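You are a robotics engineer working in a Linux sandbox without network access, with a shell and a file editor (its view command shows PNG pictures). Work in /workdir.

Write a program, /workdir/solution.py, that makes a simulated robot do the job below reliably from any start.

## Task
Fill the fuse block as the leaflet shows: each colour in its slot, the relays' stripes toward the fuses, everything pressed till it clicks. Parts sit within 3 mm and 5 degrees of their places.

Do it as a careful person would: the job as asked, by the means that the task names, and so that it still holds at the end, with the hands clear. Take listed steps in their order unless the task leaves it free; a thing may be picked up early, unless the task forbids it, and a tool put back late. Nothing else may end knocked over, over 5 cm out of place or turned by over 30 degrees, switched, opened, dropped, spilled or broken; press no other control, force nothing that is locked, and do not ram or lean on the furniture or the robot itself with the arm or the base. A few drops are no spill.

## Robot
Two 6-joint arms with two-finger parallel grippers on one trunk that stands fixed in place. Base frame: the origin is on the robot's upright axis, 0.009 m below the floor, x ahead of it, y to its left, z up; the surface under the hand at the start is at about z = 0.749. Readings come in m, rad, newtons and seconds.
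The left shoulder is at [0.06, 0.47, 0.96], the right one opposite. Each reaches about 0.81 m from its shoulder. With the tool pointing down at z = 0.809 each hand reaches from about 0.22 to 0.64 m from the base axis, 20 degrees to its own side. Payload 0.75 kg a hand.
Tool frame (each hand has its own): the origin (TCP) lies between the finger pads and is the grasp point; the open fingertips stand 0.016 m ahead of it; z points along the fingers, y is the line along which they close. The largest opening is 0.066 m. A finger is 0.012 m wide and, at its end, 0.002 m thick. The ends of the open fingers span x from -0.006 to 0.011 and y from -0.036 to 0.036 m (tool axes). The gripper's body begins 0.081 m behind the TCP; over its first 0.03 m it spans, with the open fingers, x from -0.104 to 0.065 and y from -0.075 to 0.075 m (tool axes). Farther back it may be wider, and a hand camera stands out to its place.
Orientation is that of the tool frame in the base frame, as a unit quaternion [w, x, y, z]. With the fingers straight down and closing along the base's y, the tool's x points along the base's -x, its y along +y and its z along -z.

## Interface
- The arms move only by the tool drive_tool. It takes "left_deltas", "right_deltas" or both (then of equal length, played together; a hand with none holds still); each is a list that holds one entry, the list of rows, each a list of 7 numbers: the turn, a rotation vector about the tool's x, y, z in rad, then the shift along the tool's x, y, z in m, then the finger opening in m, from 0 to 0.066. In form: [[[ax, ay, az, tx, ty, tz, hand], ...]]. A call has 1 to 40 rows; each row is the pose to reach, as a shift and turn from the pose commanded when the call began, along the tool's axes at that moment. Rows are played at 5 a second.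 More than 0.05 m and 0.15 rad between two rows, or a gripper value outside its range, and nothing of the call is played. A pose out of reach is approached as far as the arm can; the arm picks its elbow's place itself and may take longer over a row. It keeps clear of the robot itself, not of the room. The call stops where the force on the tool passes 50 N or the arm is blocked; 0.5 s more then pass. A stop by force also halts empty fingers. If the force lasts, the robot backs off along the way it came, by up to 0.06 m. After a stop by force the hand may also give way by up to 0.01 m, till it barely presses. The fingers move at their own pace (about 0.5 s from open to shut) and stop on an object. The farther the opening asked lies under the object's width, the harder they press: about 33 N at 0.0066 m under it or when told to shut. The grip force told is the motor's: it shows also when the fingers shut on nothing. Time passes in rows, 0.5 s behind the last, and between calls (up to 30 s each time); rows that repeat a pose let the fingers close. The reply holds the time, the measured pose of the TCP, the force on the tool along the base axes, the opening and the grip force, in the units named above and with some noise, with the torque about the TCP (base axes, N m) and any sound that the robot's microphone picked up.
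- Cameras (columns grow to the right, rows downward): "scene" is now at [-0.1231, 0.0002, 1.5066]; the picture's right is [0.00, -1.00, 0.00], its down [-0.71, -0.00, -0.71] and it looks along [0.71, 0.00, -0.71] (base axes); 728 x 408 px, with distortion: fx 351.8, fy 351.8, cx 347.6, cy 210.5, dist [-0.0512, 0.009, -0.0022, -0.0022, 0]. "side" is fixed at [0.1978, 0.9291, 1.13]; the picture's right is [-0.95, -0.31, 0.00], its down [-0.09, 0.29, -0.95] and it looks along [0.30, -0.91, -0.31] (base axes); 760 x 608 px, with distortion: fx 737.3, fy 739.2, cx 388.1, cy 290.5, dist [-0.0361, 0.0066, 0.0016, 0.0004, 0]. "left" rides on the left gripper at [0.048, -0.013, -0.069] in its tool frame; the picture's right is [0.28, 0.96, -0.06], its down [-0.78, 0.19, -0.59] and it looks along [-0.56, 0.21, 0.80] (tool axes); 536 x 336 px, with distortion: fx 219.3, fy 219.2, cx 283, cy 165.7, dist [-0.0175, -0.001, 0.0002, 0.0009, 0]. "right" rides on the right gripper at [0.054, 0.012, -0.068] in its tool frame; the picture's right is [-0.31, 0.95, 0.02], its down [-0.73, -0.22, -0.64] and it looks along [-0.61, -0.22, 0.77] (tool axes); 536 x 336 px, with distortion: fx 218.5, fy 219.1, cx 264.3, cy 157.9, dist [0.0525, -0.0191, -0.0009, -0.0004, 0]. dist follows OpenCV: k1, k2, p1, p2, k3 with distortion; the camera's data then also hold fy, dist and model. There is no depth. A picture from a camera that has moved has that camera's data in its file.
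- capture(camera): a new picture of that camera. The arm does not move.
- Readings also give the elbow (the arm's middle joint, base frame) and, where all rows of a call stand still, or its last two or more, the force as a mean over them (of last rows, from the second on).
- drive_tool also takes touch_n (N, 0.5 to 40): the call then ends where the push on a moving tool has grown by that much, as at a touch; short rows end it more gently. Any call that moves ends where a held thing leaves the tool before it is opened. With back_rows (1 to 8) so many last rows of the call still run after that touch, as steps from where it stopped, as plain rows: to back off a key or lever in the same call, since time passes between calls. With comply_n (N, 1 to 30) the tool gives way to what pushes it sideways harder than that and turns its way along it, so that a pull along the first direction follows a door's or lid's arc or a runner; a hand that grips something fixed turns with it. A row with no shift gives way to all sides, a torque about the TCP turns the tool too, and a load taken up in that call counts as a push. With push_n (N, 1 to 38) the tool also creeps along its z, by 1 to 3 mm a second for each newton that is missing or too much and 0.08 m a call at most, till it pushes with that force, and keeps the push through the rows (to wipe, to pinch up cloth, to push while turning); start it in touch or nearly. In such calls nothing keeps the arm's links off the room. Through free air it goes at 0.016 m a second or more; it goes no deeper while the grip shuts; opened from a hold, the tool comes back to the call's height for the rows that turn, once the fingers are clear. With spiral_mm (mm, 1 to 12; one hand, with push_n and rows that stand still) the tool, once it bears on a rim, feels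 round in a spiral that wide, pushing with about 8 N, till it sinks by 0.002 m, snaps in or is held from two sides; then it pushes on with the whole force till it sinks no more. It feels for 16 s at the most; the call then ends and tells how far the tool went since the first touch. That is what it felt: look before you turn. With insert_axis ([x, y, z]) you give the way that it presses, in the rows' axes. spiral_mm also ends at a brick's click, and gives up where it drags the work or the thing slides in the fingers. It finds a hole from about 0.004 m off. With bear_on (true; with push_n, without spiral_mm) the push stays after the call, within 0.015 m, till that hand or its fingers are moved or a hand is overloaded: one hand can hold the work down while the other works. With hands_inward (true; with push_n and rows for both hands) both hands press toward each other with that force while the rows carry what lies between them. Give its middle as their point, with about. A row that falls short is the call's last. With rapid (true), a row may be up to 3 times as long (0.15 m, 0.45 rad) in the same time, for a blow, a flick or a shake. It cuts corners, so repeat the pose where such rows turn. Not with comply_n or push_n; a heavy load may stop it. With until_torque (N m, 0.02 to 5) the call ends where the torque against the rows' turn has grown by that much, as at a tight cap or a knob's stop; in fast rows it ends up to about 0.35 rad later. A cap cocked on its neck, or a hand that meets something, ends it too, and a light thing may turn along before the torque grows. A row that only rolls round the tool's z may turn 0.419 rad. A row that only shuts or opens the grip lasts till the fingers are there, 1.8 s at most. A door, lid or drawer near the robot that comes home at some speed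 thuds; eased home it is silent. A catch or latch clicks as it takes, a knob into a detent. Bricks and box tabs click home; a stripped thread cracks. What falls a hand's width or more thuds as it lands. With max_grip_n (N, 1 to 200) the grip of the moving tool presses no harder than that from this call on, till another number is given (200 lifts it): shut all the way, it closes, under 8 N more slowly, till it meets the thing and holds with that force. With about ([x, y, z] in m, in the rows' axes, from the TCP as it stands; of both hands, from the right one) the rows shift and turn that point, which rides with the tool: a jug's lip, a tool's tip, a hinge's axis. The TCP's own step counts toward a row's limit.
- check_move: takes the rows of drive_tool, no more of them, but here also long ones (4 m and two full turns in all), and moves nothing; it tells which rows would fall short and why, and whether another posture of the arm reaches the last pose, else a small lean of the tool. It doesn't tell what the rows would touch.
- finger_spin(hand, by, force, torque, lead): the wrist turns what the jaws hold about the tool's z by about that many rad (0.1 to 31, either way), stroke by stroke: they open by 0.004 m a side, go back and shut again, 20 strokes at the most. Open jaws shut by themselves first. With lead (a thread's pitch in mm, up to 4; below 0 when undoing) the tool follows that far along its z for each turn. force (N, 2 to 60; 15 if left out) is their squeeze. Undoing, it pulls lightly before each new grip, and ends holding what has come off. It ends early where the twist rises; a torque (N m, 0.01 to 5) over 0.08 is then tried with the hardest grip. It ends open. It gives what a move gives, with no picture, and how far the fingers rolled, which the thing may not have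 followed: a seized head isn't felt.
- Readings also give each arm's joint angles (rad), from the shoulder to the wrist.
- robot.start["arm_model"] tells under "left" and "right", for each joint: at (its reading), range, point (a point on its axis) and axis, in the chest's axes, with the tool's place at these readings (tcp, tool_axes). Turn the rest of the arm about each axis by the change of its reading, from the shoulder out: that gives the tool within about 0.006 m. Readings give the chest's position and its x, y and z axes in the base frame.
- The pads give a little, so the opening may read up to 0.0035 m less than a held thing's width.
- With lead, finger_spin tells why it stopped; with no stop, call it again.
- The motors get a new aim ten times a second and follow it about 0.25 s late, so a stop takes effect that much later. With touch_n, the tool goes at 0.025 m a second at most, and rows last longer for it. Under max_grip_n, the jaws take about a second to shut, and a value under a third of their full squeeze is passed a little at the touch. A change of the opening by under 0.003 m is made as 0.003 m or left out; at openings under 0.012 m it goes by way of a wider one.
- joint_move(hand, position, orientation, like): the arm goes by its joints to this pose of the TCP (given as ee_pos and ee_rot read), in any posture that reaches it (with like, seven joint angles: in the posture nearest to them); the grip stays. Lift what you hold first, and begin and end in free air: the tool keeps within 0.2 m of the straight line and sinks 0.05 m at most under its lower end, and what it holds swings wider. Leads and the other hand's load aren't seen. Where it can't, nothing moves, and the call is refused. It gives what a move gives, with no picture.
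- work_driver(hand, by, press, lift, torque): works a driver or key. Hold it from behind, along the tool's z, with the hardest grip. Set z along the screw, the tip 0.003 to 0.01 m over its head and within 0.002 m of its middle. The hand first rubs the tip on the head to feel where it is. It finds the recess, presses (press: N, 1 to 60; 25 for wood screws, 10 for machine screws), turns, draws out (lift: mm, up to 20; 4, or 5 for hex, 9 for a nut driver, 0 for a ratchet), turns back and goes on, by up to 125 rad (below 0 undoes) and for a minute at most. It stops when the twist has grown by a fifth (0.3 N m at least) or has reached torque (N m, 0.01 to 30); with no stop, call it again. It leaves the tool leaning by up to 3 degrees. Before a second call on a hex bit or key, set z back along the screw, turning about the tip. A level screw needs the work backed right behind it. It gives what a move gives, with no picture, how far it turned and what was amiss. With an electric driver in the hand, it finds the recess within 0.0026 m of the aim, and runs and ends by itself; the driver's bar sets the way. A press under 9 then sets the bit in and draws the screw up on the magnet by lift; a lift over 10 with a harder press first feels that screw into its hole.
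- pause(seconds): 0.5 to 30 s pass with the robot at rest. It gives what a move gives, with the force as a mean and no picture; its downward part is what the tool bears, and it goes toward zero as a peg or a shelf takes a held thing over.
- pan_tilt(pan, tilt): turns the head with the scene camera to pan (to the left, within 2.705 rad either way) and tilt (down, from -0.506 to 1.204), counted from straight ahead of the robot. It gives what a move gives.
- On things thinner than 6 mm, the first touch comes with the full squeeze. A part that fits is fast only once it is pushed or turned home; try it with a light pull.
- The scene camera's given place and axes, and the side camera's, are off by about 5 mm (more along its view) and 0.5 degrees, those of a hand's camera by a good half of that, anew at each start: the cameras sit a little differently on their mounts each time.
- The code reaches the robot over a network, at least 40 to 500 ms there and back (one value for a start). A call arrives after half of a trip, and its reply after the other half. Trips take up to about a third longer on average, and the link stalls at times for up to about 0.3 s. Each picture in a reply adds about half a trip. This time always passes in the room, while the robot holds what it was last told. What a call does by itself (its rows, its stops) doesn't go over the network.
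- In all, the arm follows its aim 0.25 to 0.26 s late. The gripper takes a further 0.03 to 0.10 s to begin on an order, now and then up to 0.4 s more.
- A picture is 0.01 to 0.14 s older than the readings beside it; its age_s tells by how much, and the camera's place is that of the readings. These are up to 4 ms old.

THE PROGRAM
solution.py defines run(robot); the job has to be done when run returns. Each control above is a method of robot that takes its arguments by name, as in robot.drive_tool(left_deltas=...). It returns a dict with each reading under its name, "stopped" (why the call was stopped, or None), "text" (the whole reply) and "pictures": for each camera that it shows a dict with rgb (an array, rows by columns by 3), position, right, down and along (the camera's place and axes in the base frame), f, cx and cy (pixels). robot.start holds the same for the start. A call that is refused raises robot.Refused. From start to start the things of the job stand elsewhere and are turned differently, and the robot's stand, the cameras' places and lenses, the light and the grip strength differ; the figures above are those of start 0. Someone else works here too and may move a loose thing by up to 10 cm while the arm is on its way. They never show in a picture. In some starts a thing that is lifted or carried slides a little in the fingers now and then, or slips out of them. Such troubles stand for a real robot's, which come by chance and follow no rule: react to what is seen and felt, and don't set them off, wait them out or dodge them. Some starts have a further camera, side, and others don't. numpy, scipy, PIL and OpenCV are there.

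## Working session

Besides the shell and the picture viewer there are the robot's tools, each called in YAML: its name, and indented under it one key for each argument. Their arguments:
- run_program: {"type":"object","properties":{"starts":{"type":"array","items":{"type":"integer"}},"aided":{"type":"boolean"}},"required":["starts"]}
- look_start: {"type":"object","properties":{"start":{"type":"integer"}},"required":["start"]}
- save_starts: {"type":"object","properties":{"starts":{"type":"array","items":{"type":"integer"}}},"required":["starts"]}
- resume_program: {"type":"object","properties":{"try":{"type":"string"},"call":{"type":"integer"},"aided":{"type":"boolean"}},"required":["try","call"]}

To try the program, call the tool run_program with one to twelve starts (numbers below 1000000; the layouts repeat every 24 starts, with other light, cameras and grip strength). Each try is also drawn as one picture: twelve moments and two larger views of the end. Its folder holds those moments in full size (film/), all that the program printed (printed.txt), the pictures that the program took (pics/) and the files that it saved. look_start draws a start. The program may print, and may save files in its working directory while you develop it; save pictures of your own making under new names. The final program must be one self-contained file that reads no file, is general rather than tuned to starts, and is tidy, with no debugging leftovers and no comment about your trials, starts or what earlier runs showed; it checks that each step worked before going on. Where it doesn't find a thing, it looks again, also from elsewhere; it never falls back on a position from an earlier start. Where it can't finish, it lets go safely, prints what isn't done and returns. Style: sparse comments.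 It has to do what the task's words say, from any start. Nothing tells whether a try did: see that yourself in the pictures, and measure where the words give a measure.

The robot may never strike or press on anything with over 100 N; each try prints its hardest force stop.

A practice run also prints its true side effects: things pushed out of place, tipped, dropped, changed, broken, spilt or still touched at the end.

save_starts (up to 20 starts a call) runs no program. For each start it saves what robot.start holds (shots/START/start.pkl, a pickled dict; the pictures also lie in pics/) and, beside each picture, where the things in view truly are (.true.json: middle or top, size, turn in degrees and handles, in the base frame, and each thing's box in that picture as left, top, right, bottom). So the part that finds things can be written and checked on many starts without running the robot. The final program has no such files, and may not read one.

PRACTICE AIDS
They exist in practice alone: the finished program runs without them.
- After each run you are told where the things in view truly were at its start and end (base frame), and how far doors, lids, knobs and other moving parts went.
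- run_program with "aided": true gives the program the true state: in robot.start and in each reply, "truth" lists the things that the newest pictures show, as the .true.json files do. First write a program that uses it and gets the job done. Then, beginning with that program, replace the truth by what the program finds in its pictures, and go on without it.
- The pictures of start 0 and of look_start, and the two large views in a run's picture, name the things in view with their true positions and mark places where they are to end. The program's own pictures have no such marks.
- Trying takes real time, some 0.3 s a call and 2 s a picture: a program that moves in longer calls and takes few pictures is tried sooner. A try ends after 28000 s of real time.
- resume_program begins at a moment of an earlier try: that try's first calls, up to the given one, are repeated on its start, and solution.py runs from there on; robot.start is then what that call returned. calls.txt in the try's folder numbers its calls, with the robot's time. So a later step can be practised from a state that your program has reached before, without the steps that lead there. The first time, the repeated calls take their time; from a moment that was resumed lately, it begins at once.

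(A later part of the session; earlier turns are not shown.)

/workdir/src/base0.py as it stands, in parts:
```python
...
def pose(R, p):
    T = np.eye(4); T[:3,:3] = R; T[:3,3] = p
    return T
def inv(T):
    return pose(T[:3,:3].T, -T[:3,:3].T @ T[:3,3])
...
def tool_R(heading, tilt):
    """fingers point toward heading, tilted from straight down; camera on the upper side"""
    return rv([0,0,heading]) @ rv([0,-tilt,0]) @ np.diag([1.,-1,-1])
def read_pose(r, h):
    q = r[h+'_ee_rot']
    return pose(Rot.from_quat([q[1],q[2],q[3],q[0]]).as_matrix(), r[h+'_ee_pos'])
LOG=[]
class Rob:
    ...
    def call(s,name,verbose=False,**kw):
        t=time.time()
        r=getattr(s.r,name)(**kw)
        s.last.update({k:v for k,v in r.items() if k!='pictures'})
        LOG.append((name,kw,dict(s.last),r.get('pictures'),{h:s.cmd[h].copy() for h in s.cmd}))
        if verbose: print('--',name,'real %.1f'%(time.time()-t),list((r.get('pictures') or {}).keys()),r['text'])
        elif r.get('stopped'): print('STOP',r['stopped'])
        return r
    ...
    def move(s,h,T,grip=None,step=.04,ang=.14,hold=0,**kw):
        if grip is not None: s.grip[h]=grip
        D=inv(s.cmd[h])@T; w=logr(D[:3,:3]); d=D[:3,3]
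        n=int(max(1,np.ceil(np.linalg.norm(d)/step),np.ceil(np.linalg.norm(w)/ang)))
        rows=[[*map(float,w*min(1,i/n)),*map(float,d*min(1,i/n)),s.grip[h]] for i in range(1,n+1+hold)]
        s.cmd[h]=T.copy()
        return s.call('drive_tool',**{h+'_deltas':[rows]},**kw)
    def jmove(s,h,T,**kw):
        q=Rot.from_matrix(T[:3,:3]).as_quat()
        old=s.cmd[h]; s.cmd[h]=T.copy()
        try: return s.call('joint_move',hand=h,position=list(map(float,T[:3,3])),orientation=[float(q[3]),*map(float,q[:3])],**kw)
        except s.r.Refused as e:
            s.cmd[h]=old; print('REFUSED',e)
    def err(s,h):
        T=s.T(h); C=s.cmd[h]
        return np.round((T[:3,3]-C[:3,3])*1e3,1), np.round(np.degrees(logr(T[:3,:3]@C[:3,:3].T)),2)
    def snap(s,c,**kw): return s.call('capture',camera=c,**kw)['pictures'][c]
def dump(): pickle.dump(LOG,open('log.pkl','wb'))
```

```bash
cd /workdir; ls runs/003_start0 runs/003_start0/*/ ; grep -v -e '^chest' -e '^right_[cwgfe]' runs/003_start0/printed.txt | head -90; head -12 runs/003_start0/calls.txt | cut -c1-200
```

```text
runs/003_start0:
calls.txt
film
film.png
log.pkl
pics
printed.txt
solution.py

runs/003_start0/film/:
00_0s.png
01_6s.png
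02_6s.png
03_6s.png
04_7s.png
05_13s.png
06_13s.png
07_19s.png
08_25s.png
09_25s.png
10_25s.png
11_25s.png

runs/003_start0/pics/:
000_left.json
000_left.png
000_right.json
000_right.png
000_scene.json
000_scene.png
000_side.json
000_side.png
005_scene.json
005_scene.png
006_left.json
006_left.png
008_left.json
008_left.png
009_side.json
009_side.png
010_scene.json
010_scene.png
012_left.json
012_left.png
014_left.json
014_left.png
016_left.json
016_left.png
019_left.json
019_left.png
021_left.json
021_left.png
023_left.json
023_left.png
026_left.json
026_left.png
028_left.json
028_left.png
030_left.json
030_left.png
033_left.json
033_left.png
034_side.json
034_side.png
035_scene.json
035_scene.png
-- joint_move real 1.4 [] time_s: 2.2
left_ee_pos: [0.3007, 0.5482, 0.9959]
left_ee_rot: [0.002, 1.0, -0.007, -0.008]
left_contact_force: [4.6, 1.0, 1.6]
left_wrist_torque: [-0.05, 0.04, -0.07]
left_gripper_width: 0.066
left_finger_force: 0.0
left_joint angles: [-0.314, -0.314, 0.0, 2.114, -0.002, 1.358, 2.813]
left_elbow: [0.0261, 0.459, 1.2642]
right_joint angles: [0.922, 0.367, 0.0, 1.262, -0.003, 1.538, 0.916]
head pan, tilt: [0.002, 0.785]
(array([ 0.7, -1.8, -4.1]), array([-0.23,  0.92, -0.8 ]))
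-- joint_move real 1.4 [] time_s: 4.4
left_ee_pos: [0.3007, 0.5483, 0.996]
left_ee_rot: [0.002, 1.0, -0.006, -0.008]
left_contact_force: [4.4, 0.7, 1.1]
left_wrist_torque: [-0.05, 0.04, -0.09]
left_gripper_width: 0.066
left_finger_force: 0.0
left_joint angles: [-0.314, -0.314, 0.0, 2.114, -0.002, 1.358, 2.813]
left_elbow: [0.0261, 0.459, 1.2642]
right_joint angles: [-0.319, -0.312, 0.0, 2.114, 0.002, 1.358, 2.81]
head pan, tilt: [0.002, 0.785]
(array([ 0.3,  0.5, -4.1]), array([0.46, 1.03, 0.57]))
-- pan_tilt real 0.6 [] time_s: 5.6
left_ee_pos: [0.3007, 0.5483, 0.996]
left_ee_rot: [0.002, 1.0, -0.006, -0.008]
left_contact_force: [5.2, 1.6, 1.5]
left_wrist_torque: [-0.07, 0.04, -0.05]
left_gripper_width: 0.066
left_finger_force: 0.0
left_joint angles: [-0.314, -0.314, 0.0, 2.114, -0.002, 1.358, 2.813]
left_elbow: [0.0261, 0.459, 1.2642]
right_joint angles: [-0.319, -0.314, 0.0, 2.114, 0.0, 1.356, 2.815]
head pan, tilt: [0.002, 0.901]
-- capture real 0.8 ['scene'] taken
-- capture real 0.5 ['left'] taken
-- drive_tool real 0.7 [] time_s: 7.0
left_ee_pos: [0.3242, 0.4886, 0.9881]
left_ee_rot: [0.002, 0.999, -0.001, 0.037]
left_contact_force: [2.5, 0.7, 1.4]
left_wrist_torque: [0.01, 0.08, -0.07]
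left_gripper_width: 0.066
left_finger_force: 0.0
left_joint angles: [-0.079, -0.326, 0.0, 2.154, 0.01, 1.241, 3.058]
left_elbow: [0.0199, 0.467, 1.263]
left hand out of reach, approached as far as the arm can: row 2 (row 2: joint 6 at its end (1 is at the shoulder); short by 0.006 m and 0.0 rad)
right_joint angles: [-0.319, -0.314, 0.0, 2.115, 0.0, 1.356, 2.815]
left joints allow a turn about the tool's z of: [6.109, 0.0]
head pan, tilt: [0.002, 0.901]
(array([-145.8,  388.6,   58.1]), array([-0.19, 30.76, -0.18]))
(array([-178.1,  386. ,   52.3]), array([-0.15, 31.11,  0.06])) [5.1, 0.7, -0.4] [-0.077, -0.353, 0.0, 2.431, 0.03, 0.82, 3.049] 8.5 0.6250205039978027
(array([-179.7,  450.9,   69.2]), array([-0.19, 30.75, -0.45])) [2.9, 1.6, 0.9] [-0.056, -0.356, 0.0, 2.447, 0.026, 0.805, 3.063] 9.4 0.48903894424438477
(array([-177. ,  447.5,   64.7]), array([-0.23, 30.87, -0.33])) [-3.8, -1.3, -1.5] [-0.211, -0.279, 0.0, 2.361, 0.469, 1.023, 2.265] 11.0 0.8456380367279053
(array([-173.7,  445.5,   64.9]), array([-0.63, 30.91, -0.17])) [-4.1, -1.8, -0.3] [-0.447, 0.026, 0.0, 2.108, 0.483, 1.429, 1.639] 12.6 0.8433430194854736
(array([-173.2,  447.8,   64.6]), array([-0.6 , 30.82,  0.48])) [-5.2, -1.8, -0.9] [-0.431, 0.251, 0.0, 1.927, 0.452, 1.712, 1.234] 14.1 0.9044768810272217
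(array([-176.9,  448.3,   82.4]), array([-0.95, 30.55, -0.64])) [4.8, 3.2, 0.4] [-0.361, -0.127, 0.0, 2.169, -0.051, 1.278, 2.791] 17.3 1.8433785438537598
(array([-163. ,  447.7,   36.7]), array([-0.17, 30.85, -0.97])) [2.4, 0.0, 1.1] [-0.382, -0.29, 0.0, 2.475, 0.691, 0.401, 2.18] 19.4 1.2978696823120117
(array([-161.1,  454. ,   39.9]), array([ 0.21, 30.47, -0.14])) [0.6, 0.8, 2.6] [-0.267, -0.29, 0.0, 2.595, 1.457, 0.543, 1.433] 20.8 0.744488000869751
(array([-177. ,  442.4,   71.6]), array([-1.22, 30.24, -1.06])) [-2.9, -5.2, -1.1] [-0.974, 0.143, 0.0, 1.878, 0.182, 1.054, 2.072] 23.4 1.421546220779419
-- drive_tool real 0.8 [] time_s: 24.9
left_ee_pos: [0.302, 0.774, 0.9217]
left_ee_rot: [0.013, 0.997, -0.003, 0.08]
left_contact_force: [-4.2, -6.0, -1.3]
left_mean force: [-3.21, -5.13, -0.7]
left_wrist_torque: [0.08, -0.09, -0.01]
left_gripper_width: 0.0
left_finger_force: 25.5
left_joint angles: [-0.974, 0.148, 0.0, 1.868, 0.171, 1.063, 2.08]
left_elbow: [0.1182, 0.5551, 1.248]
right_mean force: [4.96, -1.52, 1.37]
right_joint angles: [-0.319, -0.314, 0.0, 2.115, 0.0, 1.356, 2.815]
left joints allow a turn about the tool's z of: [5.061, -0.873]
head pan, tilt: [0.002, 0.901]
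1 2.2 s joint_move
2 4.4 s joint_move
3 5.6 s pan_tilt
4 5.7 s capture
5 5.9 s capture
6 7.0 s drive_tool
7 7.1 s capture
8 7.3 s capture
9 7.4 s capture
10 8.5 s drive_tool
11 8.6 s capture
12 9.4 s drive_tool
```

View /workdir/runs/003_start0/film.png

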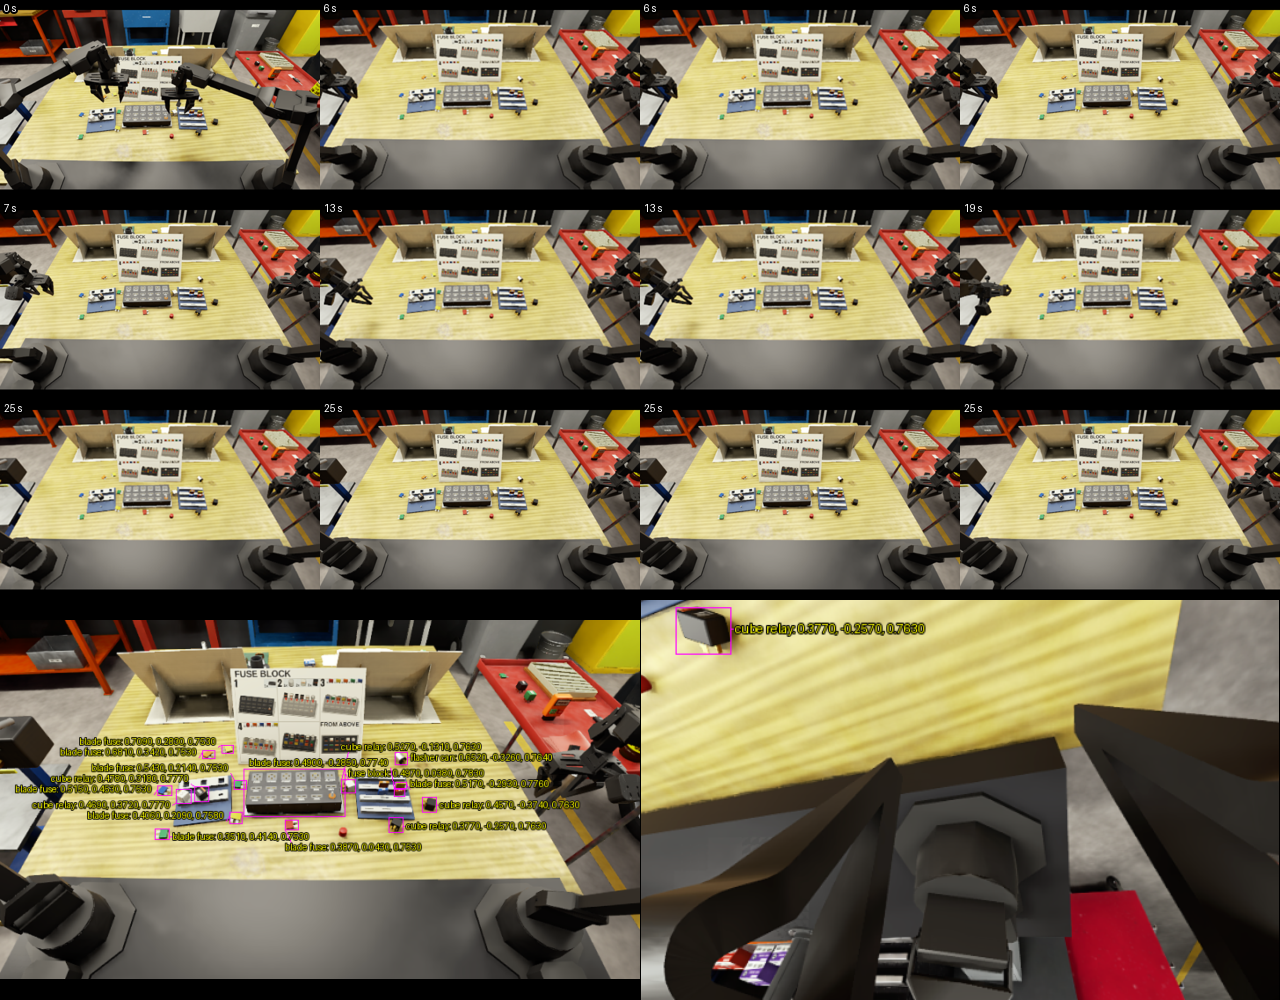

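```bash
cd /workdir; cat > src/kin0.py <<'E'
SIDE={'left':-1,'right':1}
L1=np.hypot(.3,.05955); A1=np.arctan2(.05955,.3); L2=.3; L3=.1997
R0=np.array([[0,0,1.],[0,1,0],[-1,0,0]])
LO=np.array([-3.054,-1.815,.035,-3.054,-1.8326,-3.054]); HI=np.array([3.054,1.2217,3.1067,3.054,2.199,3.054])
def Rx(a): c,s=np.cos(a),np.sin(a); return np.array([[1,0,0],[0,c,-s],[0,s,c]])
def Ry(a): c,s=np.cos(a),np.sin(a); return np.array([[c,0,s],[0,1,0],[-s,0,c]])
def Rz(a): c,s=np.cos(a),np.sin(a); return np.array([[c,-s,0],[s,c,0],[0,0,1]])
def shoulder(h): return np.array([.06,-.47*SIDE[h],.9601])
def six(q): return np.array([q[0],q[1],q[3],q[4],q[5],q[6]])
def seven(q): return [float(x) for x in (q[0],q[1],0,q[2],q[3],q[4],q[5])]
def fk(h,q):
    s=SIDE[h]; R=Rz(s*q[0]); p=shoulder(h)+R@Ry(q[1]+A1)@[0,0,L1]
    R=R@Ry(q[1]+q[2]-np.pi/2); p=p+R[:,0]*L2
    R=R@Rx(s*q[3])@Ry(q[4])@Rx(s*q[5])
    return pose(R@R0,p+R[:,0]*L3)
def ik(h,T,margin=0.):
    s=SIDE[h]; w=T[:3,3]-T[:3,2]*L3-shoulder(h); d=np.linalg.norm(w)
    if d>=L1+L2: return []
    az=np.arctan2(w[1],w[0]); el=np.arctan2(np.hypot(w[0],w[1]),w[2])
    q1=el-np.arccos((L1*L1+d*d-L2*L2)/(2*L1*d))-A1
    q2=np.pi-np.arccos((L1*L1+L2*L2-d*d)/(2*L1*L2))+A1
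    M=(Rz(az)@Ry(q1+q2-np.pi/2)).T@T[:3,:3]@R0.T
    out=[]
    for f in (1,-1):
        b=f*np.arccos(np.clip(M[0,0],-1,1))
        a=np.arctan2(f*M[1,0],-f*M[2,0]); c=np.arctan2(f*M[0,1],f*M[0,2])
        q=np.array([s*az,q1,q2,s*a,b,s*c])
        if np.all(q>LO+margin) and np.all(q<HI-margin): out.append(q)
    return out
E
cat > t1.py <<'E'
exec(open('src/base0.py').read()); exec(open('src/kin0.py').read())
np.set_printoptions(precision=3,suppress=True,linewidth=160)
import glob
for s in [0,24,1,25,2,3,4,5,6,7,8,9,34,11,12,13,14,15,16,17,18,19,20,21,22,23]:
    d=pickle.load(open(f'shots/{s}/start.pkl','rb'))
    for h in SIDE:
        T=read_pose(d,h); q=six(d['arm_model'][h]['at']); F=fk(h,q); c=d['pictures'][h]
        C=inv(T)@pose(np.array([c['right'],c['down'],c['along']]).T,c['position'])
        print(s,h[0],((F-T)[:3,3]*1e3).round(1),round(np.abs(ik(h,T)[0]-q).max(),3),C[:3,3],C[:3,0],C[:3,2],c['f'],c['cx'],c['cy'])
E
python3 t1.py
```

```text
0 l [-0.  0.  0.] 0.001 [ 0.048 -0.012 -0.07 ] [ 0.278  0.959 -0.056] [-0.555  0.208  0.805] 219.3 283.0 165.7
0 r [-0.3  0.2  0. ] 0.001 [ 0.055  0.011 -0.068] [-0.309  0.951  0.023] [-0.605 -0.215  0.767] 218.5 264.3 157.9
24 l [-0.2  0.1  0.2] 0.002 [ 0.05  -0.017 -0.072] [ 0.206  0.979 -0.005] [-0.56   0.122  0.82 ] 221.8 265.6 160.6
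24 r [-0.2  0.2 -0. ] 0.001 [ 0.052  0.019 -0.073] [-0.247  0.969 -0.021] [-0.561 -0.125  0.818] 205.7 263.8 169.1
1 l [-0.  -0.1  0.2] 0.002 [ 0.052 -0.018 -0.073] [0.301 0.953 0.048] [-0.604  0.152  0.782] 214.2 267.4 166.0
1 r [-0.2  0.   0.1] 0.002 [ 0.056  0.013 -0.074] [-0.26   0.965  0.039] [-0.512 -0.172  0.841] 181.2 269.8 171.0
25 l [-0.3 -0.1 -0. ] 0.001 [ 0.049 -0.007 -0.072] [0.242 0.969 0.043] [-0.599  0.115  0.792] 185.8 260.3 168.1
25 r [ 0.  -0.1  0.1] 0.002 [ 0.048  0.011 -0.071] [-0.297  0.955 -0.023] [-0.595 -0.166  0.786] 240.8 259.3 173.6
2 l [-0.2  0.1  0.3] 0.001 [ 0.054 -0.011 -0.073] [ 0.247  0.968 -0.046] [-0.562  0.182  0.807] 216.7 268.7 165.1
2 r [-0.   0.1  0.1] 0.001 [ 0.047  0.013 -0.069] [-0.315  0.949  0.008] [-0.568 -0.195  0.799] 228.5 271.4 167.8
3 l [-0.1  0.1  0.4] 0.003 [ 0.047 -0.013 -0.072] [ 0.246  0.966 -0.078] [-0.496  0.194  0.846] 206.7 274.9 163.2
3 r [-0.1  0.2 -0. ] 0.002 [ 0.055  0.01  -0.072] [-0.288  0.953 -0.094] [-0.572 -0.093  0.815] 180.8 261.1 167.7
4 l [-0.1  0.1  0.3] 0.003 [ 0.053 -0.017 -0.071] [0.319 0.946 0.064] [-0.618  0.156  0.771] 195.8 273.4 166.5
4 r [ 0.  -0.2 -0.2] 0.001 [ 0.048  0.012 -0.069] [-0.324  0.946  0.014] [-0.507 -0.186  0.841] 226.9 260.1 178.1
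5 l [0.1 0.2 0.2] 0.002 [ 0.047 -0.007 -0.07 ] [ 0.234  0.972 -0.021] [-0.603  0.162  0.781] 209.8 263.2 167.7
5 r [ 0.1 -0.   0.1] 0.002 [ 0.049  0.013 -0.071] [-0.295  0.955 -0.03 ] [-0.519 -0.133  0.844] 181.7 264.0 170.8
6 l [-0. -0. -0.] 0.001 [ 0.049 -0.018 -0.072] [0.297 0.955 0.03 ] [-0.508  0.131  0.851] 220.2 263.6 173.0
6 r [-0.1 -0.1  0.2] 0.001 [ 0.052  0.015 -0.069] [-0.301  0.953 -0.046] [-0.637 -0.165  0.753] 223.8 269.6 171.2
7 l [-0.4  0.3  0.1] 0.003 [ 0.053 -0.012 -0.074] [ 0.233  0.971 -0.058] [-0.577  0.186  0.796] 193.5 266.2 169.0
7 r [-0.1  0.3  0.1] 0.01 [ 0.051  0.015 -0.07 ] [-0.332  0.942 -0.04 ] [-0.613 -0.184  0.768] 191.4 276.9 167.6
8 l [ 0.1 -0.   0.2] 0.002 [ 0.051 -0.014 -0.076] [ 0.181  0.982 -0.045] [-0.514  0.134  0.847] 188.0 259.2 170.2
8 r [-0.2 -0.1  0.2] 0.001 [ 0.049  0.018 -0.071] [-0.204  0.979 -0.   ] [-0.646 -0.134  0.752] 200.7 269.8 173.8
9 l [-0.1 -0.   0.2] 0.002 [ 0.055 -0.01  -0.075] [0.314 0.949 0.034] [-0.509  0.138  0.85 ] 235.4 271.0 161.9
9 r [-0.   0.1  0.1] 0.002 [ 0.056  0.011 -0.072] [-0.272  0.961 -0.046] [-0.599 -0.132  0.79 ] 207.2 270.5 164.9
34 l [-0.1  0.   0.2] 0.001 [ 0.047 -0.018 -0.07 ] [0.291 0.954 0.076] [-0.581  0.113  0.806] 235.0 279.0 177.7
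34 r [-0.1  0.   0.2] 0.002 [ 0.054  0.012 -0.07 ] [-0.187  0.981  0.041] [-0.578 -0.144  0.804] 211.8 257.5 169.8
11 l [-0.2 -0.1 -0.1] 0.001 [ 0.048 -0.01  -0.069] [ 0.286  0.958 -0.028] [-0.509  0.177  0.842] 218.6 277.9 157.9
11 r [-0.1  0.2  0.2] 0.003 [ 0.056  0.011 -0.07 ] [-0.269  0.963 -0.026] [-0.516 -0.122  0.848] 227.9 284.1 178.1
12 l [-0.2  0.1  0.3] 0.001 [ 0.048 -0.015 -0.07 ] [ 0.256  0.964 -0.066] [-0.574  0.206  0.792] 225.4 264.0 160.9
12 r [0.2 0.  0. ] 0.001 [ 0.048  0.018 -0.072] [-0.265  0.963 -0.045] [-0.558 -0.115  0.822] 223.7 279.0 170.6
13 l [ 0.  -0.   0.2] 0.001 [ 0.048 -0.018 -0.069] [ 0.199  0.979 -0.039] [-0.517  0.138  0.844] 236.1 269.2 176.6
13 r [-0.1  0.1  0.1] 0.003 [ 0.047  0.017 -0.072] [-0.215  0.97   0.114] [-0.62  -0.225  0.751] 216.6 268.9 168.4
14 l [-0.1  0.   0. ] 0.001 [ 0.057 -0.009 -0.071] [0.336 0.942 0.023] [-0.622  0.203  0.756] 188.6 273.6 172.9
14 r [ 0.  -0.   0.1] 0.001 [ 0.049  0.015 -0.071] [-0.275  0.961 -0.015] [-0.593 -0.157  0.79 ] 178.9 267.7 169.5
15 l [-0.2 -0.1  0.1] 0.001 [ 0.046 -0.015 -0.072] [0.235 0.97  0.06 ] [-0.639  0.108  0.762] 225.5 272.6 160.1
15 r [ 0.1  0.  -0.1] 0.001 [ 0.053  0.018 -0.069] [-0.303  0.952 -0.051] [-0.533 -0.124  0.837] 195.2 261.8 162.3
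16 l [ 0.  0. -0.] 0.001 [ 0.047 -0.012 -0.07 ] [0.33  0.944 0.01 ] [-0.599  0.201  0.775] 199.5 283.7 171.7
16 r [ 0.1 -0.2  0. ] 0.002 [ 0.052  0.009 -0.07 ] [-0.232  0.973  0.012] [-0.59  -0.15   0.793] 211.7 268.1 163.1
17 l [-0.2  0.1  0.2] 0.001 [ 0.051 -0.017 -0.074] [ 0.317  0.948 -0.01 ] [-0.497  0.175  0.85 ] 185.8 270.8 161.1
17 r [-0.2  0.1  0.2] 0.001 [ 0.054  0.014 -0.069] [-0.225  0.974  0.037] [-0.55  -0.158  0.82 ] 245.8 277.9 161.6
18 l [-0.3 -0.1  0.2] 0.001 [ 0.048 -0.016 -0.074] [0.286 0.954 0.088] [-0.602  0.108  0.791] 243.5 268.0 173.5
18 r [-0.1  0.   0.2] 0.002 [ 0.048  0.01  -0.07 ] [-0.257  0.964 -0.067] [-0.601 -0.105  0.792] 215.4 261.1 168.2
19 l [-0.2  0.1  0.2] 0.001 [ 0.047 -0.008 -0.07 ] [ 0.18   0.983 -0.033] [-0.568  0.132  0.813] 211.7 283.5 161.9
19 r [-0.1  0.1  0.1] 0.001 [ 0.046  0.01  -0.068] [-0.227  0.974  0.012] [-0.561 -0.141  0.816] 200.7 268.3 159.5
20 l [ 0.  -0.1  0.2] 0.001 [ 0.049 -0.014 -0.071] [0.237 0.971 0.025] [-0.632  0.135  0.763] 194.1 272.0 173.5
20 r [-0.1  0.1  0.1] 0.001 [ 0.051  0.019 -0.074] [-0.275  0.961 -0.029] [-0.635 -0.159  0.756] 216.6 273.6 159.4
21 l [-0.2  0.1  0.1] 0.001 [ 0.055 -0.016 -0.071] [0.264 0.964 0.038] [-0.624  0.14   0.769] 213.5 264.3 164.7
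21 r [-0.1  0.   0.1] 0.002 [ 0.05   0.012 -0.072] [-0.313  0.949 -0.036] [-0.564 -0.155  0.811] 204.6 258.5 168.3
22 l [-0.1  0.1  0.2] 0.001 [ 0.048 -0.008 -0.072] [ 0.337  0.942 -0.008] [-0.616  0.227  0.754] 217.9 259.4 165.0
22 r [-0.   0.2  0.1] 0.002 [ 0.045  0.017 -0.069] [-0.299  0.954 -0.012] [-0.633 -0.189  0.75 ] 211.8 272.1 164.4
23 l [-0.1  0.1  0.2] 0.002 [ 0.047 -0.012 -0.07 ] [0.268 0.963 0.01 ] [-0.558  0.147  0.817] 235.2 265.7 177.0
23 r [ 0.1 -0.   0.1] 0.003 [ 0.052  0.009 -0.069] [-0.237  0.972  0.004] [-0.608 -0.151  0.78 ] 210.7 260.2 168.0
```

```bash
cd /workdir; cat > src/e2.py <<'E'
def up(hd,tl): return tool_R(np.radians(hd),np.radians(tl))
def dn(hd,tl): return up(hd,tl)@Rz(np.pi)
def run(robot):
    R=Rob(robot); d=np.radians
    def go(h,Rm,p,snap=True):
        T=pose(Rm,p); s=ik(h,T,.03)
        if not s: print('no ik',h,p); return
        R.jmove(h,T,like=seven(s[0])); print(len(LOG),h,p,R.err(h),R.last[h+'_contact_force'],np.round(six(R.last[h+'_joint angles'])-s[0],3))
        if snap: R.snap(h)
    try:
        go('left',dn(0,0),[.3,.5,1.0],0); go('right',dn(0,0),[.3,-.5,1.0],0)
        for pan,tilt in [(0,.9),(.4,.9),(-.4,.9),(0,.7)]:
            R.call('pan_tilt',pan=pan,tilt=tilt); R.snap('scene')
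        go('left',dn(-30,20),[.45,.3,.92])
        for f,hd,tl,p in [(dn,0,20,[.45,.1,.92]),(dn,0,45,[.44,.08,.88]),(dn,-45,45,[.48,.05,.87]),(dn,-90,45,[.5,.1,.87]),(dn,-90,30,[.5,.1,.84]),(dn,-30,50,[.58,.03,.92]),(dn,0,45,[.54,.06,.9]),
             (up,-10,40,[.48,.06,.97]),(up,-10,40,[.48,.1,.88]),(up,-10,40,[.5,.13,.83]),(up,-10,45,[.5,.04,.83]),(up,-10,45,[.5,.04,.9]),(up,-90,38,[.5,.1,.92]),(up,-90,38,[.5,.1,.84]),(up,-70,38,[.54,.21,.86]),(up,-70,38,[.543,.214,.81]),(up,-60,38,[.47,.34,.87]),(up,-60,38,[.47,.34,.83]),(up,-60,30,[.35,.41,.86]),(up,-60,30,[.35,.41,.80]),(up,-60,30,[.35,.41,.95])]:
            go('left',f(hd,tl),p)
        go('left',dn(0,0),[.3,.5,1.0],0)
        go('right',dn(30,20),[.45,-.3,.92])
        for f,hd,tl,p in [(dn,0,20,[.42,-.05,.92]),(dn,0,45,[.44,-.02,.88]),(dn,45,45,[.48,-.02,.87]),(dn,90,45,[.48,-.05,.87]),(dn,30,50,[.6,-.1,.9]),
             (up,10,40,[.48,-.03,.97]),(up,10,40,[.48,-.03,.88]),(up,10,40,[.5,-.06,.85]),(up,10,40,[.527,-.14,.85]),(up,0,40,[.5,-.25,.86]),(up,0,40,[.65,-.326,.87]),(up,0,38,[.65,-.326,.82]),(up,-10,30,[.457,-.374,.87]),(up,-10,30,[.457,-.374,.82]),(up,0,30,[.377,-.257,.85]),(up,0,30,[.36,-.11,.85]),(up,0,30,[.36,-.11,.81]),(up,0,30,[.36,-.11,.95])]:
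            go('right',f(hd,tl),p)
        go('right',dn(0,45),[.48,-.02,.88])
        R.snap('side');R.snap('scene')
        h='right'
        for ax in range(3):
          for sg in (1,-1):
            for i in range(6):
                T=R.cmd[h].copy(); T[ax,3]+=sg*.001; R.move(h,T); print(ax,sg,np.round(R.T(h)[:3,3]*1e3,1),R.err(h),R.last[h+'_contact_force'])
            R.snap(h)
        R.move(h,R.cmd[h],grip=0.03);R.snap(h);R.snap('side')
        R.move(h,R.cmd[h],grip=0.0);R.snap(h)
    finally: dump()
E
cat src/base0.py src/kin0.py src/e2.py > solution.py
```

```text
(no output)
```

run_program:
  starts: [0]
  aided: true

```text
start 0: the program ran to its end; ended at 116 s after 144 calls; force stops 0; side effects: none; picture: runs/004_start0/film.png
truly, at the start (base frame, m): fuse block middle [0.497, 0.038, 0.783], turned -88.0 degrees; cube relay middle [0.457, -0.374, 0.763], turned 73.0 degrees; cube relay middle [0.469, 0.372, 0.777], turned 151.0 degrees; cube relay middle [0.478, 0.318, 0.777], turned 45.0 degrees; cube relay middle [0.377, -0.257, 0.763], turned 149.0 degrees; cube relay middle [0.527, -0.131, 0.763], turned -63.0 degrees; flasher can middle [0.652, -0.326, 0.764], turned 25.0 degrees; blade fuse middle [0.515, 0.453, 0.753], turned 159.0 degrees; blade fuse middle [0.351, 0.414, 0.753], turned 6.0 degrees; blade fuse middle [0.681, 0.342, 0.753], turned 148.0 degrees; blade fuse middle [0.406, 0.209, 0.758], turned 85.0 degrees; blade fuse middle [0.387, 0.043, 0.753], turned -170.0 degrees; blade fuse middle [0.543, 0.214, 0.753], turned 173.0 degrees; blade fuse middle [0.517, -0.293, 0.776], turned -92.0 degrees; blade fuse middle [0.49, -0.285, 0.774], turned 99.0 degrees; blade fuse middle [0.709, 0.283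, 0.753], turned 21.0 degrees
truly, at the end (base frame, m): fuse block middle [0.497, 0.038, 0.783], turned -88.0 degrees; cube relay middle [0.469, 0.372, 0.777], turned 151.0 degrees; cube relay middle [0.478, 0.318, 0.777], turned 45.0 degrees; cube relay middle [0.377, -0.257, 0.763], turned 149.0 degrees; cube relay middle [0.527, -0.131, 0.763], turned -63.0 degrees; flasher can middle [0.652, -0.326, 0.764], turned 25.0 degrees; blade fuse middle [0.515, 0.453, 0.753], turned 159.0 degrees; blade fuse middle [0.351, 0.414, 0.753], turned 6.0 degrees; blade fuse middle [0.681, 0.342, 0.753], turned 148.0 degrees; blade fuse middle [0.406, 0.209, 0.758], turned 85.0 degrees; blade fuse middle [0.387, 0.043, 0.753], turned -170.0 degrees; blade fuse middle [0.543, 0.214, 0.753], turned 173.0 degrees; blade fuse middle [0.517, -0.293, 0.776], turned -92.0 degrees; blade fuse middle [0.709, 0.283, 0.753], turned 21.0 degrees; blade fuse middle [0.492, -0.235, 0.774], turned -80.0 degrees; blade fuse middle [0.519, -0.241, 0.776], turned 88.0 degrees
.06,  0.03])) [2.9, 4.3, 0.3]
1 1 [478.  -22.8 865.9] (array([ -2. ,  -3.8, -14.1]), array([-1.13,  1.06,  0.03])) [-2.3, -4.4, -0.6]
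1 1 [478.1 -23.2 866.1] (array([ -1.9,  -5.2, -13.9]), array([-1.23,  1.06, -0.02])) [-4.8, -7.6, 0.6]
1 1 [478.4 -22.4 867.5] (array([ -1.6,  -5.4, -12.5]), array([-1.08,  0.95, -0.08])) [-5.6, -8.7, 1.6]
1 1 [479.2 -21.7 867.3] (array([ -0.8,  -5.7, -12.7]), array([-1.1 ,  0.95, -0.33])) [-5.5, -8.5, 0.9]
1 1 [479.4 -21.6 867.8] (array([ -0.6,  -6.6, -12.2]), array([-1.06,  0.95, -0.44])) [-5.4, -9.2, 1.7]
1 1 [479.9 -21.2 867.3] (array([ -0.1,  -7.2, -12.7]), array([-1.06,  0.95, -0.44])) [-5.6, -8.7, 0.7]
1 -1 [479.9 -21.2 867.3] (array([ -0.1,  -6.2, -12.7]), array([-1.06,  0.95, -0.44])) [-4.4, -7.1, 0.8]
1 -1 [479.9 -21.2 867.3] (array([ -0.1,  -5.2, -12.7]), array([-1.06,  0.95, -0.44])) [0.0, -0.7, 1.4]
1 -1 [479.9 -20.9 867.3] (array([ -0.1,  -3.9, -12.7]), array([-0.95,  0.95, -0.39])) [1.9, 3.5, 1.0]
1 -1 [479.7 -20.9 866.3] (array([ -0.3,  -2.9, -13.7]), array([-1.1 ,  0.95, -0.33])) [3.6, 4.4, 0.7]
1 -1 [478.7 -22.4 863.4] (array([ -1.3,  -3.4, -16.6]), array([-1.34,  1.21, -0.06])) [4.3, 6.9, 0.7]
1 -1 [477.8 -23.3 861.2] (array([ -2.2,  -3.3, -18.8]), array([-1.49,  1.31,  0.  ])) [4.9, 7.1, -1.2]
2 1 [477.5 -23.9 860.1] (array([ -2.5,  -3.9, -20.9]), array([-1.7 ,  1.42, -0.08])) [5.4, 8.5, -1.7]
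2 1 [477.5 -23.9 860.1] (array([ -2.5,  -3.9, -21.9]), array([-1.7 ,  1.42, -0.08])) [3.5, 4.8, -2.2]
2 1 [477.5 -24.2 860.1] (array([ -2.5,  -4.2, -22.9]), array([-1.76,  1.31, -0.23])) [0.9, 1.6, -2.1]
2 1 [476.9 -24.6 859.7] (array([ -3.1,  -4.6, -24.3]), array([-1.96,  1.57, -0.07])) [-0.1, -0.6, -3.0]
2 1 [476.9 -24.6 859.7] (array([ -3.1,  -4.6, -25.3]), array([-1.96,  1.57, -0.07])) [1.7, 3.0, -3.5]
2 1 [476.6 -25.5 859.4] (array([ -3.4,  -5.5, -26.6]), array([-2.21,  1.67, -0.05])) [-0.5, -1.9, -3.2]
2 -1 [476.6 -25.5 859.4] (array([ -3.4,  -5.5, -25.6]), array([-2.21,  1.67, -0.05])) [2.1, 3.8, -1.7]
2 -1 [476.6 -25.5 859.4] (array([ -3.4,  -5.5, -24.6]), array([-2.21,  1.67, -0.05])) [0.7, -0.1, -2.1]
2 -1 [477.  -24.7 859.7] (array([ -3. ,  -4.7, -23.3]), array([-2.04,  1.57,  0.15])) [2.8, 3.8, -2.3]
2 -1 [477.1 -24.5 859.8] (array([ -2.9,  -4.5, -22.2]), array([-1.94,  1.57,  0.19])) [3.2, 3.3, -1.5]
2 -1 [477.1 -23.8 859.9] (array([ -2.9,  -3.8, -21.1]), array([-1.79,  1.46,  0.13])) [1.3, 3.1, -1.7]
2 -1 [477.2 -23.8 860.1] (array([ -2.8,  -3.8, -19.9]), array([-1.75,  1.31,  0.02])) [1.3, 2.5, -0.6]
```

```bash
cd /workdir; sed 's/array//g' runs/004_start0/printed.txt | head -62 | cut -c1-170; cat > mont.py <<'E'
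import sys,pickle,cv2,numpy as np
def mont(ims,path,cols=3,scale=1.):
    h=max(i.shape[0] for i in ims); w=max(i.shape[1] for i in ims)
    rows=(len(ims)+cols-1)//cols
    M=np.zeros((rows*h,cols*w,3),np.uint8)
    for k,i in enumerate(ims): M[k//cols*h:k//cols*h+i.shape[0],k%cols*w:k%cols*w+i.shape[1]]=i
    if scale!=1: M=cv2.resize(M,None,fx=scale,fy=scale,interpolation=cv2.INTER_CUBIC if scale>1 else cv2.INTER_AREA)
    cv2.imwrite(path,M[...,::-1])
if __name__=='__main__':
    L=pickle.load(open(sys.argv[1]+'/log.pkl','rb'))
    idx=eval(sys.argv[2]); ims=[]
    for i in idx:
        if i<len(L) and L[i][3]:
            for c,p in L[i][3].items():
                a=p['rgb'].copy(); cv2.putText(a,f'{i} {c}',(5,15),0,.5,(255,0,255),1); ims.append(a)
    mont(ims,'v/a.png',int(sys.argv[3]),float(sys.argv[4]))
E
python3 mont.py runs/004_start0 'range(10,34)' 3 1
```

```text
1 left [0.3, 0.5, 1.0] (([ 0.1, -1.3, -3.5]), ([-0.23,  1.15,  0.11])) [4.6, -0.5, 1.7] [ 0.004  0.015 -0.002  0.002  0.005  0.004]
2 right [0.3, -0.5, 1.0] (([ 0. ,  0.8, -3.7]), ([-0.23,  1.03,  0.11])) [5.3, 0.2, 2.1] [ 0.009  0.013  0.001 -0.005  0.002  0.005]
11 left [0.45, 0.3, 0.92] (([-6.7,  3.4, -8.4]), ([0.61, 1.5 , 0.14])) [-4.9, 2.6, -0.2] [-0.001  0.003  0.02  -0.001  0.006  0.001]
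13 left [0.45, 0.1, 0.92] (([ -4.2,   3.6, -10.9]), ([ 1.15,  1.24, -0.61])) [-5.2, 6.2, -0.6] [-0.     0.007  0.018  0.007  0.001 -0.013]
15 left [0.44, 0.08, 0.88] (([-0.3,  2.1, -5.1]), ([0.49, 0.48, 0.32])) [0.8, -1.8, 2.9] [-0.002  0.008  0.001  0.008  0.003 -0.004]
17 left [0.48, 0.05, 0.87] (([-3.1,  0.6, -6.7]), ([0.86, 0.67, 0.05])) [1.0, -2.3, 2.4] [ 0.006  0.008  0.002 -0.021  0.012  0.023]
19 left [0.5, 0.1, 0.87] (([ -5.5,   2.1, -11.4]), ([1.16, 1.3 , 0.16])) [-6.5, 2.1, 1.4] [ 0.003  0.008  0.016 -0.012 -0.003  0.012]
21 left [0.5, 0.1, 0.84] (([ -5.2,   4.2, -10.5]), ([ 0.59,  1.17, -0.31])) [-8.2, 5.1, 0.6] [-0.003  0.007  0.022  0.005 -0.002 -0.01 ]
23 left [0.58, 0.03, 0.92] (([ -2.6,   6.1, -17.3]), ([1.59, 1.54, 0.08])) [-6.6, 6.5, 1.1] [-0.004  0.01   0.021  0.01   0.005 -0.014]
25 left [0.54, 0.06, 0.9] (([ -2.2,   3.5, -12.7]), ([0.98, 0.95, 0.03])) [-4.5, 6.0, 1.7] [-0.002  0.012  0.014  0.004 -0.002 -0.002]
27 left [0.48, 0.06, 0.97] (([  0.6,   1.9, -20.6]), ([1.5 , 1.33, 0.49])) [6.4, -8.0, -1.2] [-0.003  0.035  0.    -0.002  0.003  0.006]
29 left [0.48, 0.1, 0.88] (([-1.6,  0.2, -4.7]), ([ 0.74,  0.37, -0.  ])) [0.3, -1.8, 1.9] [ 0.003  0.009 -0.002  0.     0.008 -0.003]
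31 left [0.5, 0.13, 0.83] (([-1.4,  1.4, -5. ]), ([0.7 , 0.38, 0.1 ])) [1.3, -1.0, 2.3] [ 0.     0.009  0.001 -0.003  0.004 -0.   ]
33 left [0.5, 0.04, 0.83] (([ -5.1,   4.3, -11.8]), ([ 1.32,  1.02, -0.17])) [-4.3, 6.4, 1.7] [ 0.003  0.01   0.016  0.003  0.001 -0.006]
35 left [0.5, 0.04, 0.9] (([ -5.2,   4.5, -28.3]), ([2.3 , 1.92, 0.07])) [-1.0, 0.2, -2.9] [0.003 0.039 0.012 0.    0.003 0.004]
37 left [0.5, 0.1, 0.92] (([ -5.8,   1. , -25. ]), ([ 1.49,  1.74, -0.68])) [3.3, -1.9, -2.8] [ 0.005  0.035  0.014 -0.003 -0.003 -0.013]
39 left [0.5, 0.1, 0.84] (([-3.3,  0.3, -5.9]), ([ 0.46,  0.46, -0.41])) [2.4, -0.4, 2.9] [ 0.003  0.006  0.004 -0.005  0.001 -0.001]
41 left [0.54, 0.21, 0.86] (([ -2.3,   3.9, -19. ]), ([ 0.78,  1.82, -0.42])) [8.0, -3.1, -2.5] [-0.007  0.037 -0.006 -0.005  0.009 -0.007]
43 left [0.543, 0.214, 0.81] (([-3.4, -1.3, -4.7]), ([ 0.32,  0.9 , -0.56])) [1.1, -0.4, 1.7] [ 0.004  0.008 -0.002 -0.01   0.008  0.007]
45 left [0.47, 0.34, 0.87] (([ -1.9,  -0.2, -11.6]), ([ 0.22,  1.5 , -0.24])) [7.0, -1.1, -1.9] [ 0.001  0.029 -0.006 -0.005  0.002  0.   ]
47 left [0.47, 0.34, 0.83] (([-1.5, -0.8, -2. ]), ([ 0.1 ,  0.4 , -0.49])) [1.8, 0.0, 3.1] [ 0.001  0.005 -0.003 -0.011  0.005  0.004]
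49 left [0.35, 0.41, 0.86] (([-0.4, -0.9, -4.5]), ([-0.07,  0.84, -0.28])) [4.4, 0.4, -2.8] [ 0.004  0.019 -0.006 -0.     0.    -0.001]
51 left [0.35, 0.41, 0.8] (([-0.1, -1. , -0.6]), ([-0.13,  0.07, -0.17])) [2.3, -0.4, 2.6] [ 0.002  0.003 -0.001  0.002  0.004 -0.005]
53 left [0.35, 0.41, 0.95] (([-5.1, -1.1, -9.9]), ([-0.19,  1.62, -0.16])) [0.2, -0.9, -3.2] [ 0.002  0.017  0.018  0.003 -0.006 -0.006]
55 left [0.3, 0.5, 1.0] (([-3.8, -1.2, -8.9]), ([-0.23,  1.72,  0.46])) [0.3, -1.0, -3.2] [ 0.002  0.013  0.018  0.    -0.002  0.009]
56 right [0.45, -0.3, 0.92] (([-6.4, -4.7, -8. ]), ([-0.56,  1.39, -0.26])) [-4.7, -1.9, -0.1] [-0.004  0.002  0.02  -0.001  0.006 -0.001]
58 right [0.42, -0.05, 0.92] (([ -3.4,  -4.2, -10.9]), ([-1.36,  1.36,  0.46])) [-5.2, -8.4, -0.1] [-0.002  0.01   0.016  0.007  0.004 -0.013]
60 right [0.44, -0.02, 0.88] (([ 0.8, -3.4, -6.2]), ([-0.65,  0.84, -0.52])) [0.4, 1.7, 2.7] [-0.006  0.009 -0.001  0.014  0.006 -0.009]
62 right [0.48, -0.02, 0.87] (([ -4.8,  -2.2, -23.9]), ([-1.91,  2.03,  0.19])) [5.4, 7.3, -3.3] [ 0.003  0.038 -0.004  0.019  0.015 -0.017]
64 right [0.48, -0.05, 0.87] (([ -6.4,  -1.6, -11.3]), ([-0.98,  0.93,  0.3 ])) [-6.4, -3.2, 2.5] [ 0.006  0.007  0.018 -0.006 -0.005 -0.001]
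66 right [0.6, -0.1, 0.9] (([ -4.6,  -8.8, -33.6]), ([-2.08,  3.16, -0.25])) [1.2, -1.0, -3.3] [-0.008  0.039  0.016  0.027  0.011 -0.028]
68 right [0.48, -0.03, 0.97] (([ -0.4,  -4.6, -28.5]), ([-2.07,  1.97, -0.43])) [0.8, 1.3, -3.0] [-0.005  0.035  0.017  0.004 -0.003  0.004]
70 right [0.48, -0.03, 0.88] (([ 0.8, -4.3, -5.8]), ([-0.75,  0.52, -0.36])) [1.2, 0.7, 1.7] [-0.005  0.008  0.003  0.002  0.005 -0.004]
72 right [0.5, -0.06, 0.85] (([-1.4, -1.7, -5.9]), ([-0.71,  0.41, -0.11])) [0.5, 1.4, 3.0] [ 0.001  0.008  0.002 -0.001  0.006 -0.   ]
74 right [0.527, -0.14, 0.85] (([ -2.8,  -4.4, -20.3]), ([-1.33,  1.45, -0.67])) [6.2, 5.7, -4.4] [ 0.     0.036  0.001 -0.008  0.006  0.015]
76 right [0.5, -0.25, 0.86] (([ -3.1,   0. , -14.4]), ([-1.02,  1.57,  0.12])) [5.5, 4.9, -1.5] [ 0.005  0.031 -0.003  0.01   0.003 -0.011]
78 right [0.65, -0.326, 0.87] (([ -7.6,  -1.7, -12.6]), ([-0.36,  1.72, -0.01])) [-7.5, -1.4, 1.2] [ 0.002  0.006  0.022  0.002  0.002 -0.001]
80 right [0.65, -0.326, 0.82] (([ -7.9,   0. , -11.5]), ([-0.47,  1.53,  0.32])) [-6.9, -1.8, 3.0] [ 0.005  0.008  0.019  0.002 -0.    -0.005]
82 right [0.457, -0.374, 0.87] (([-1. , -2.9, -9.6]), ([-0.52,  1.33, -0.03])) [5.6, 1.4, -2.7] [-0.007  0.025 -0.003  0.003 -0.003 -0.01 ]
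84 right [0.457, -0.374, 0.82] (([-0.4, -3.2, -1.8]), ([-0.45,  0.49, -0.58])) [2.0, 0.1, 2.7] [-0.003  0.003 -0.003  0.012  0.013 -0.011]
86 right [0.377, -0.257, 0.85] (([-0.2, -2.9, -7.9]), ([-0.66,  0.82, -0.18])) [4.6, 2.8, -4.0] [-0.006  0.021  0.001 -0.003 -0.003  0.003]
88 right [0.36, -0.11, 0.85] (([-2. , -6.9, -7.4]), ([-1.23,  0.57,  0.15])) [-2.5, -5.5, 1.2] [-0.004  0.005  0.019 -0.004 -0.004 -0.006]
90 right [0.36, -0.11, 0.81] (([ 0.4, -2.5, -2.7]), ([-0.63,  0.34, -0.29])) [0.8, 1.1, 2.2] [-0.004  0.005  0.     0.004  0.005 -0.006]
92 right [0.36, -0.11, 0.95] (([ -1.1,  -5.6, -18.7]), ([-2.13,  1.29, -0.45])) [1.4, -0.5, -4.2] [-0.004  0.03   0.016 -0.002  0.001  0.004]
94 right [0.48, -0.02, 0.88] (([ -6.4,  -2. , -13. ]), ([-1.5 ,  1.06,  0.62])) [-4.5, -7.8, 1.1] [ 0.007  0.009  0.02   0.006 -0.    -0.007]
0 1 [474.8 -21.5 867.9] (([ -6.2,  -1.5, -12.1]), ([-1.2 ,  0.95,  0.5 ])) [-5.7, -8.2, 2.1]
0 1 [475.7 -21.6 868.4] (([ -6.3,  -1.6, -11.6]), ([-1.07,  0.95,  0.18])) [-5.2, -9.3, 0.6]
0 1 [477.  -21.5 868. ] (([ -6. ,  -1.5, -12. ]), ([-1.07,  0.95,  0.18])) [-5.9, -8.7, 1.7]
0 1 [477.8 -21.  868.8] (([ -6.2,  -1. , -11.2]), ([-0.96,  0.95,  0.22])) [-5.6, -9.3, 1.2]
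0 1 [479.  -21.  868.4] (([ -6. ,  -1. , -11.6]), ([-0.96,  0.95,  0.22])) [-5.7, -9.4, 1.1]
0 1 [479.  -21.  868.4] (([ -7. ,  -1. , -11.6]), ([-0.96,  0.95,  0.22])) [-5.3, -9.3, 0.8]
0 -1 [479.  -21.  868.4] (([ -6. ,  -1. , -11.6]), ([-0.96,  0.95,  0.22])) [-5.6, -8.8, 0.3]
0 -1 [479.  -21.  868.4] (([ -5. ,  -1. , -11.6]), ([-0.96,  0.95,  0.22])) [-1.9, -2.5, 1.1]
0 -1 [479.  -21.  868.4] (([ -4. ,  -1. , -11.6]), ([-0.96,  0.95,  0.22])) [0.8, 0.9, 1.3]
0 -1 [479.  -21.  868.4] (([ -3. ,  -1. , -11.6]), ([-0.96,  0.95,  0.22])) [-0.4, 0.5, 1.6]
0 -1 [479.1 -21.  868.4] (([ -1.9,  -1. , -11.6]), ([-0.96,  0.84,  0.22])) [1.1, 3.6, 0.7]
0 -1 [478.  -22.8 865.9] (([ -2. ,  -2.8, -14.1]), ([-1.13,  1.06,  0.03])) [2.9, 4.3, 0.3]
1 1 [478.  -22.8 865.9] (([ -2. ,  -3.8, -14.1]), ([-1.13,  1.06,  0.03])) [-2.3, -4.4, -0.6]
1 1 [478.1 -23.2 866.1] (([ -1.9,  -5.2, -13.9]), ([-1.23,  1.06, -0.02])) [-4.8, -7.6, 0.6]
1 1 [478.4 -22.4 867.5] (([ -1.6,  -5.4, -12.5]), ([-1.08,  0.95, -0.08])) [-5.6, -8.7, 1.6]
1 1 [479.2 -21.7 867.3] (([ -0.8,  -5.7, -12.7]), ([-1.1 ,  0.95, -0.33])) [-5.5, -8.5, 0.9]
1 1 [479.4 -21.6 867.8] (([ -0.6,  -6.6, -12.2]), ([-1.06,  0.95, -0.44])) [-5.4, -9.2, 1.7]
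```

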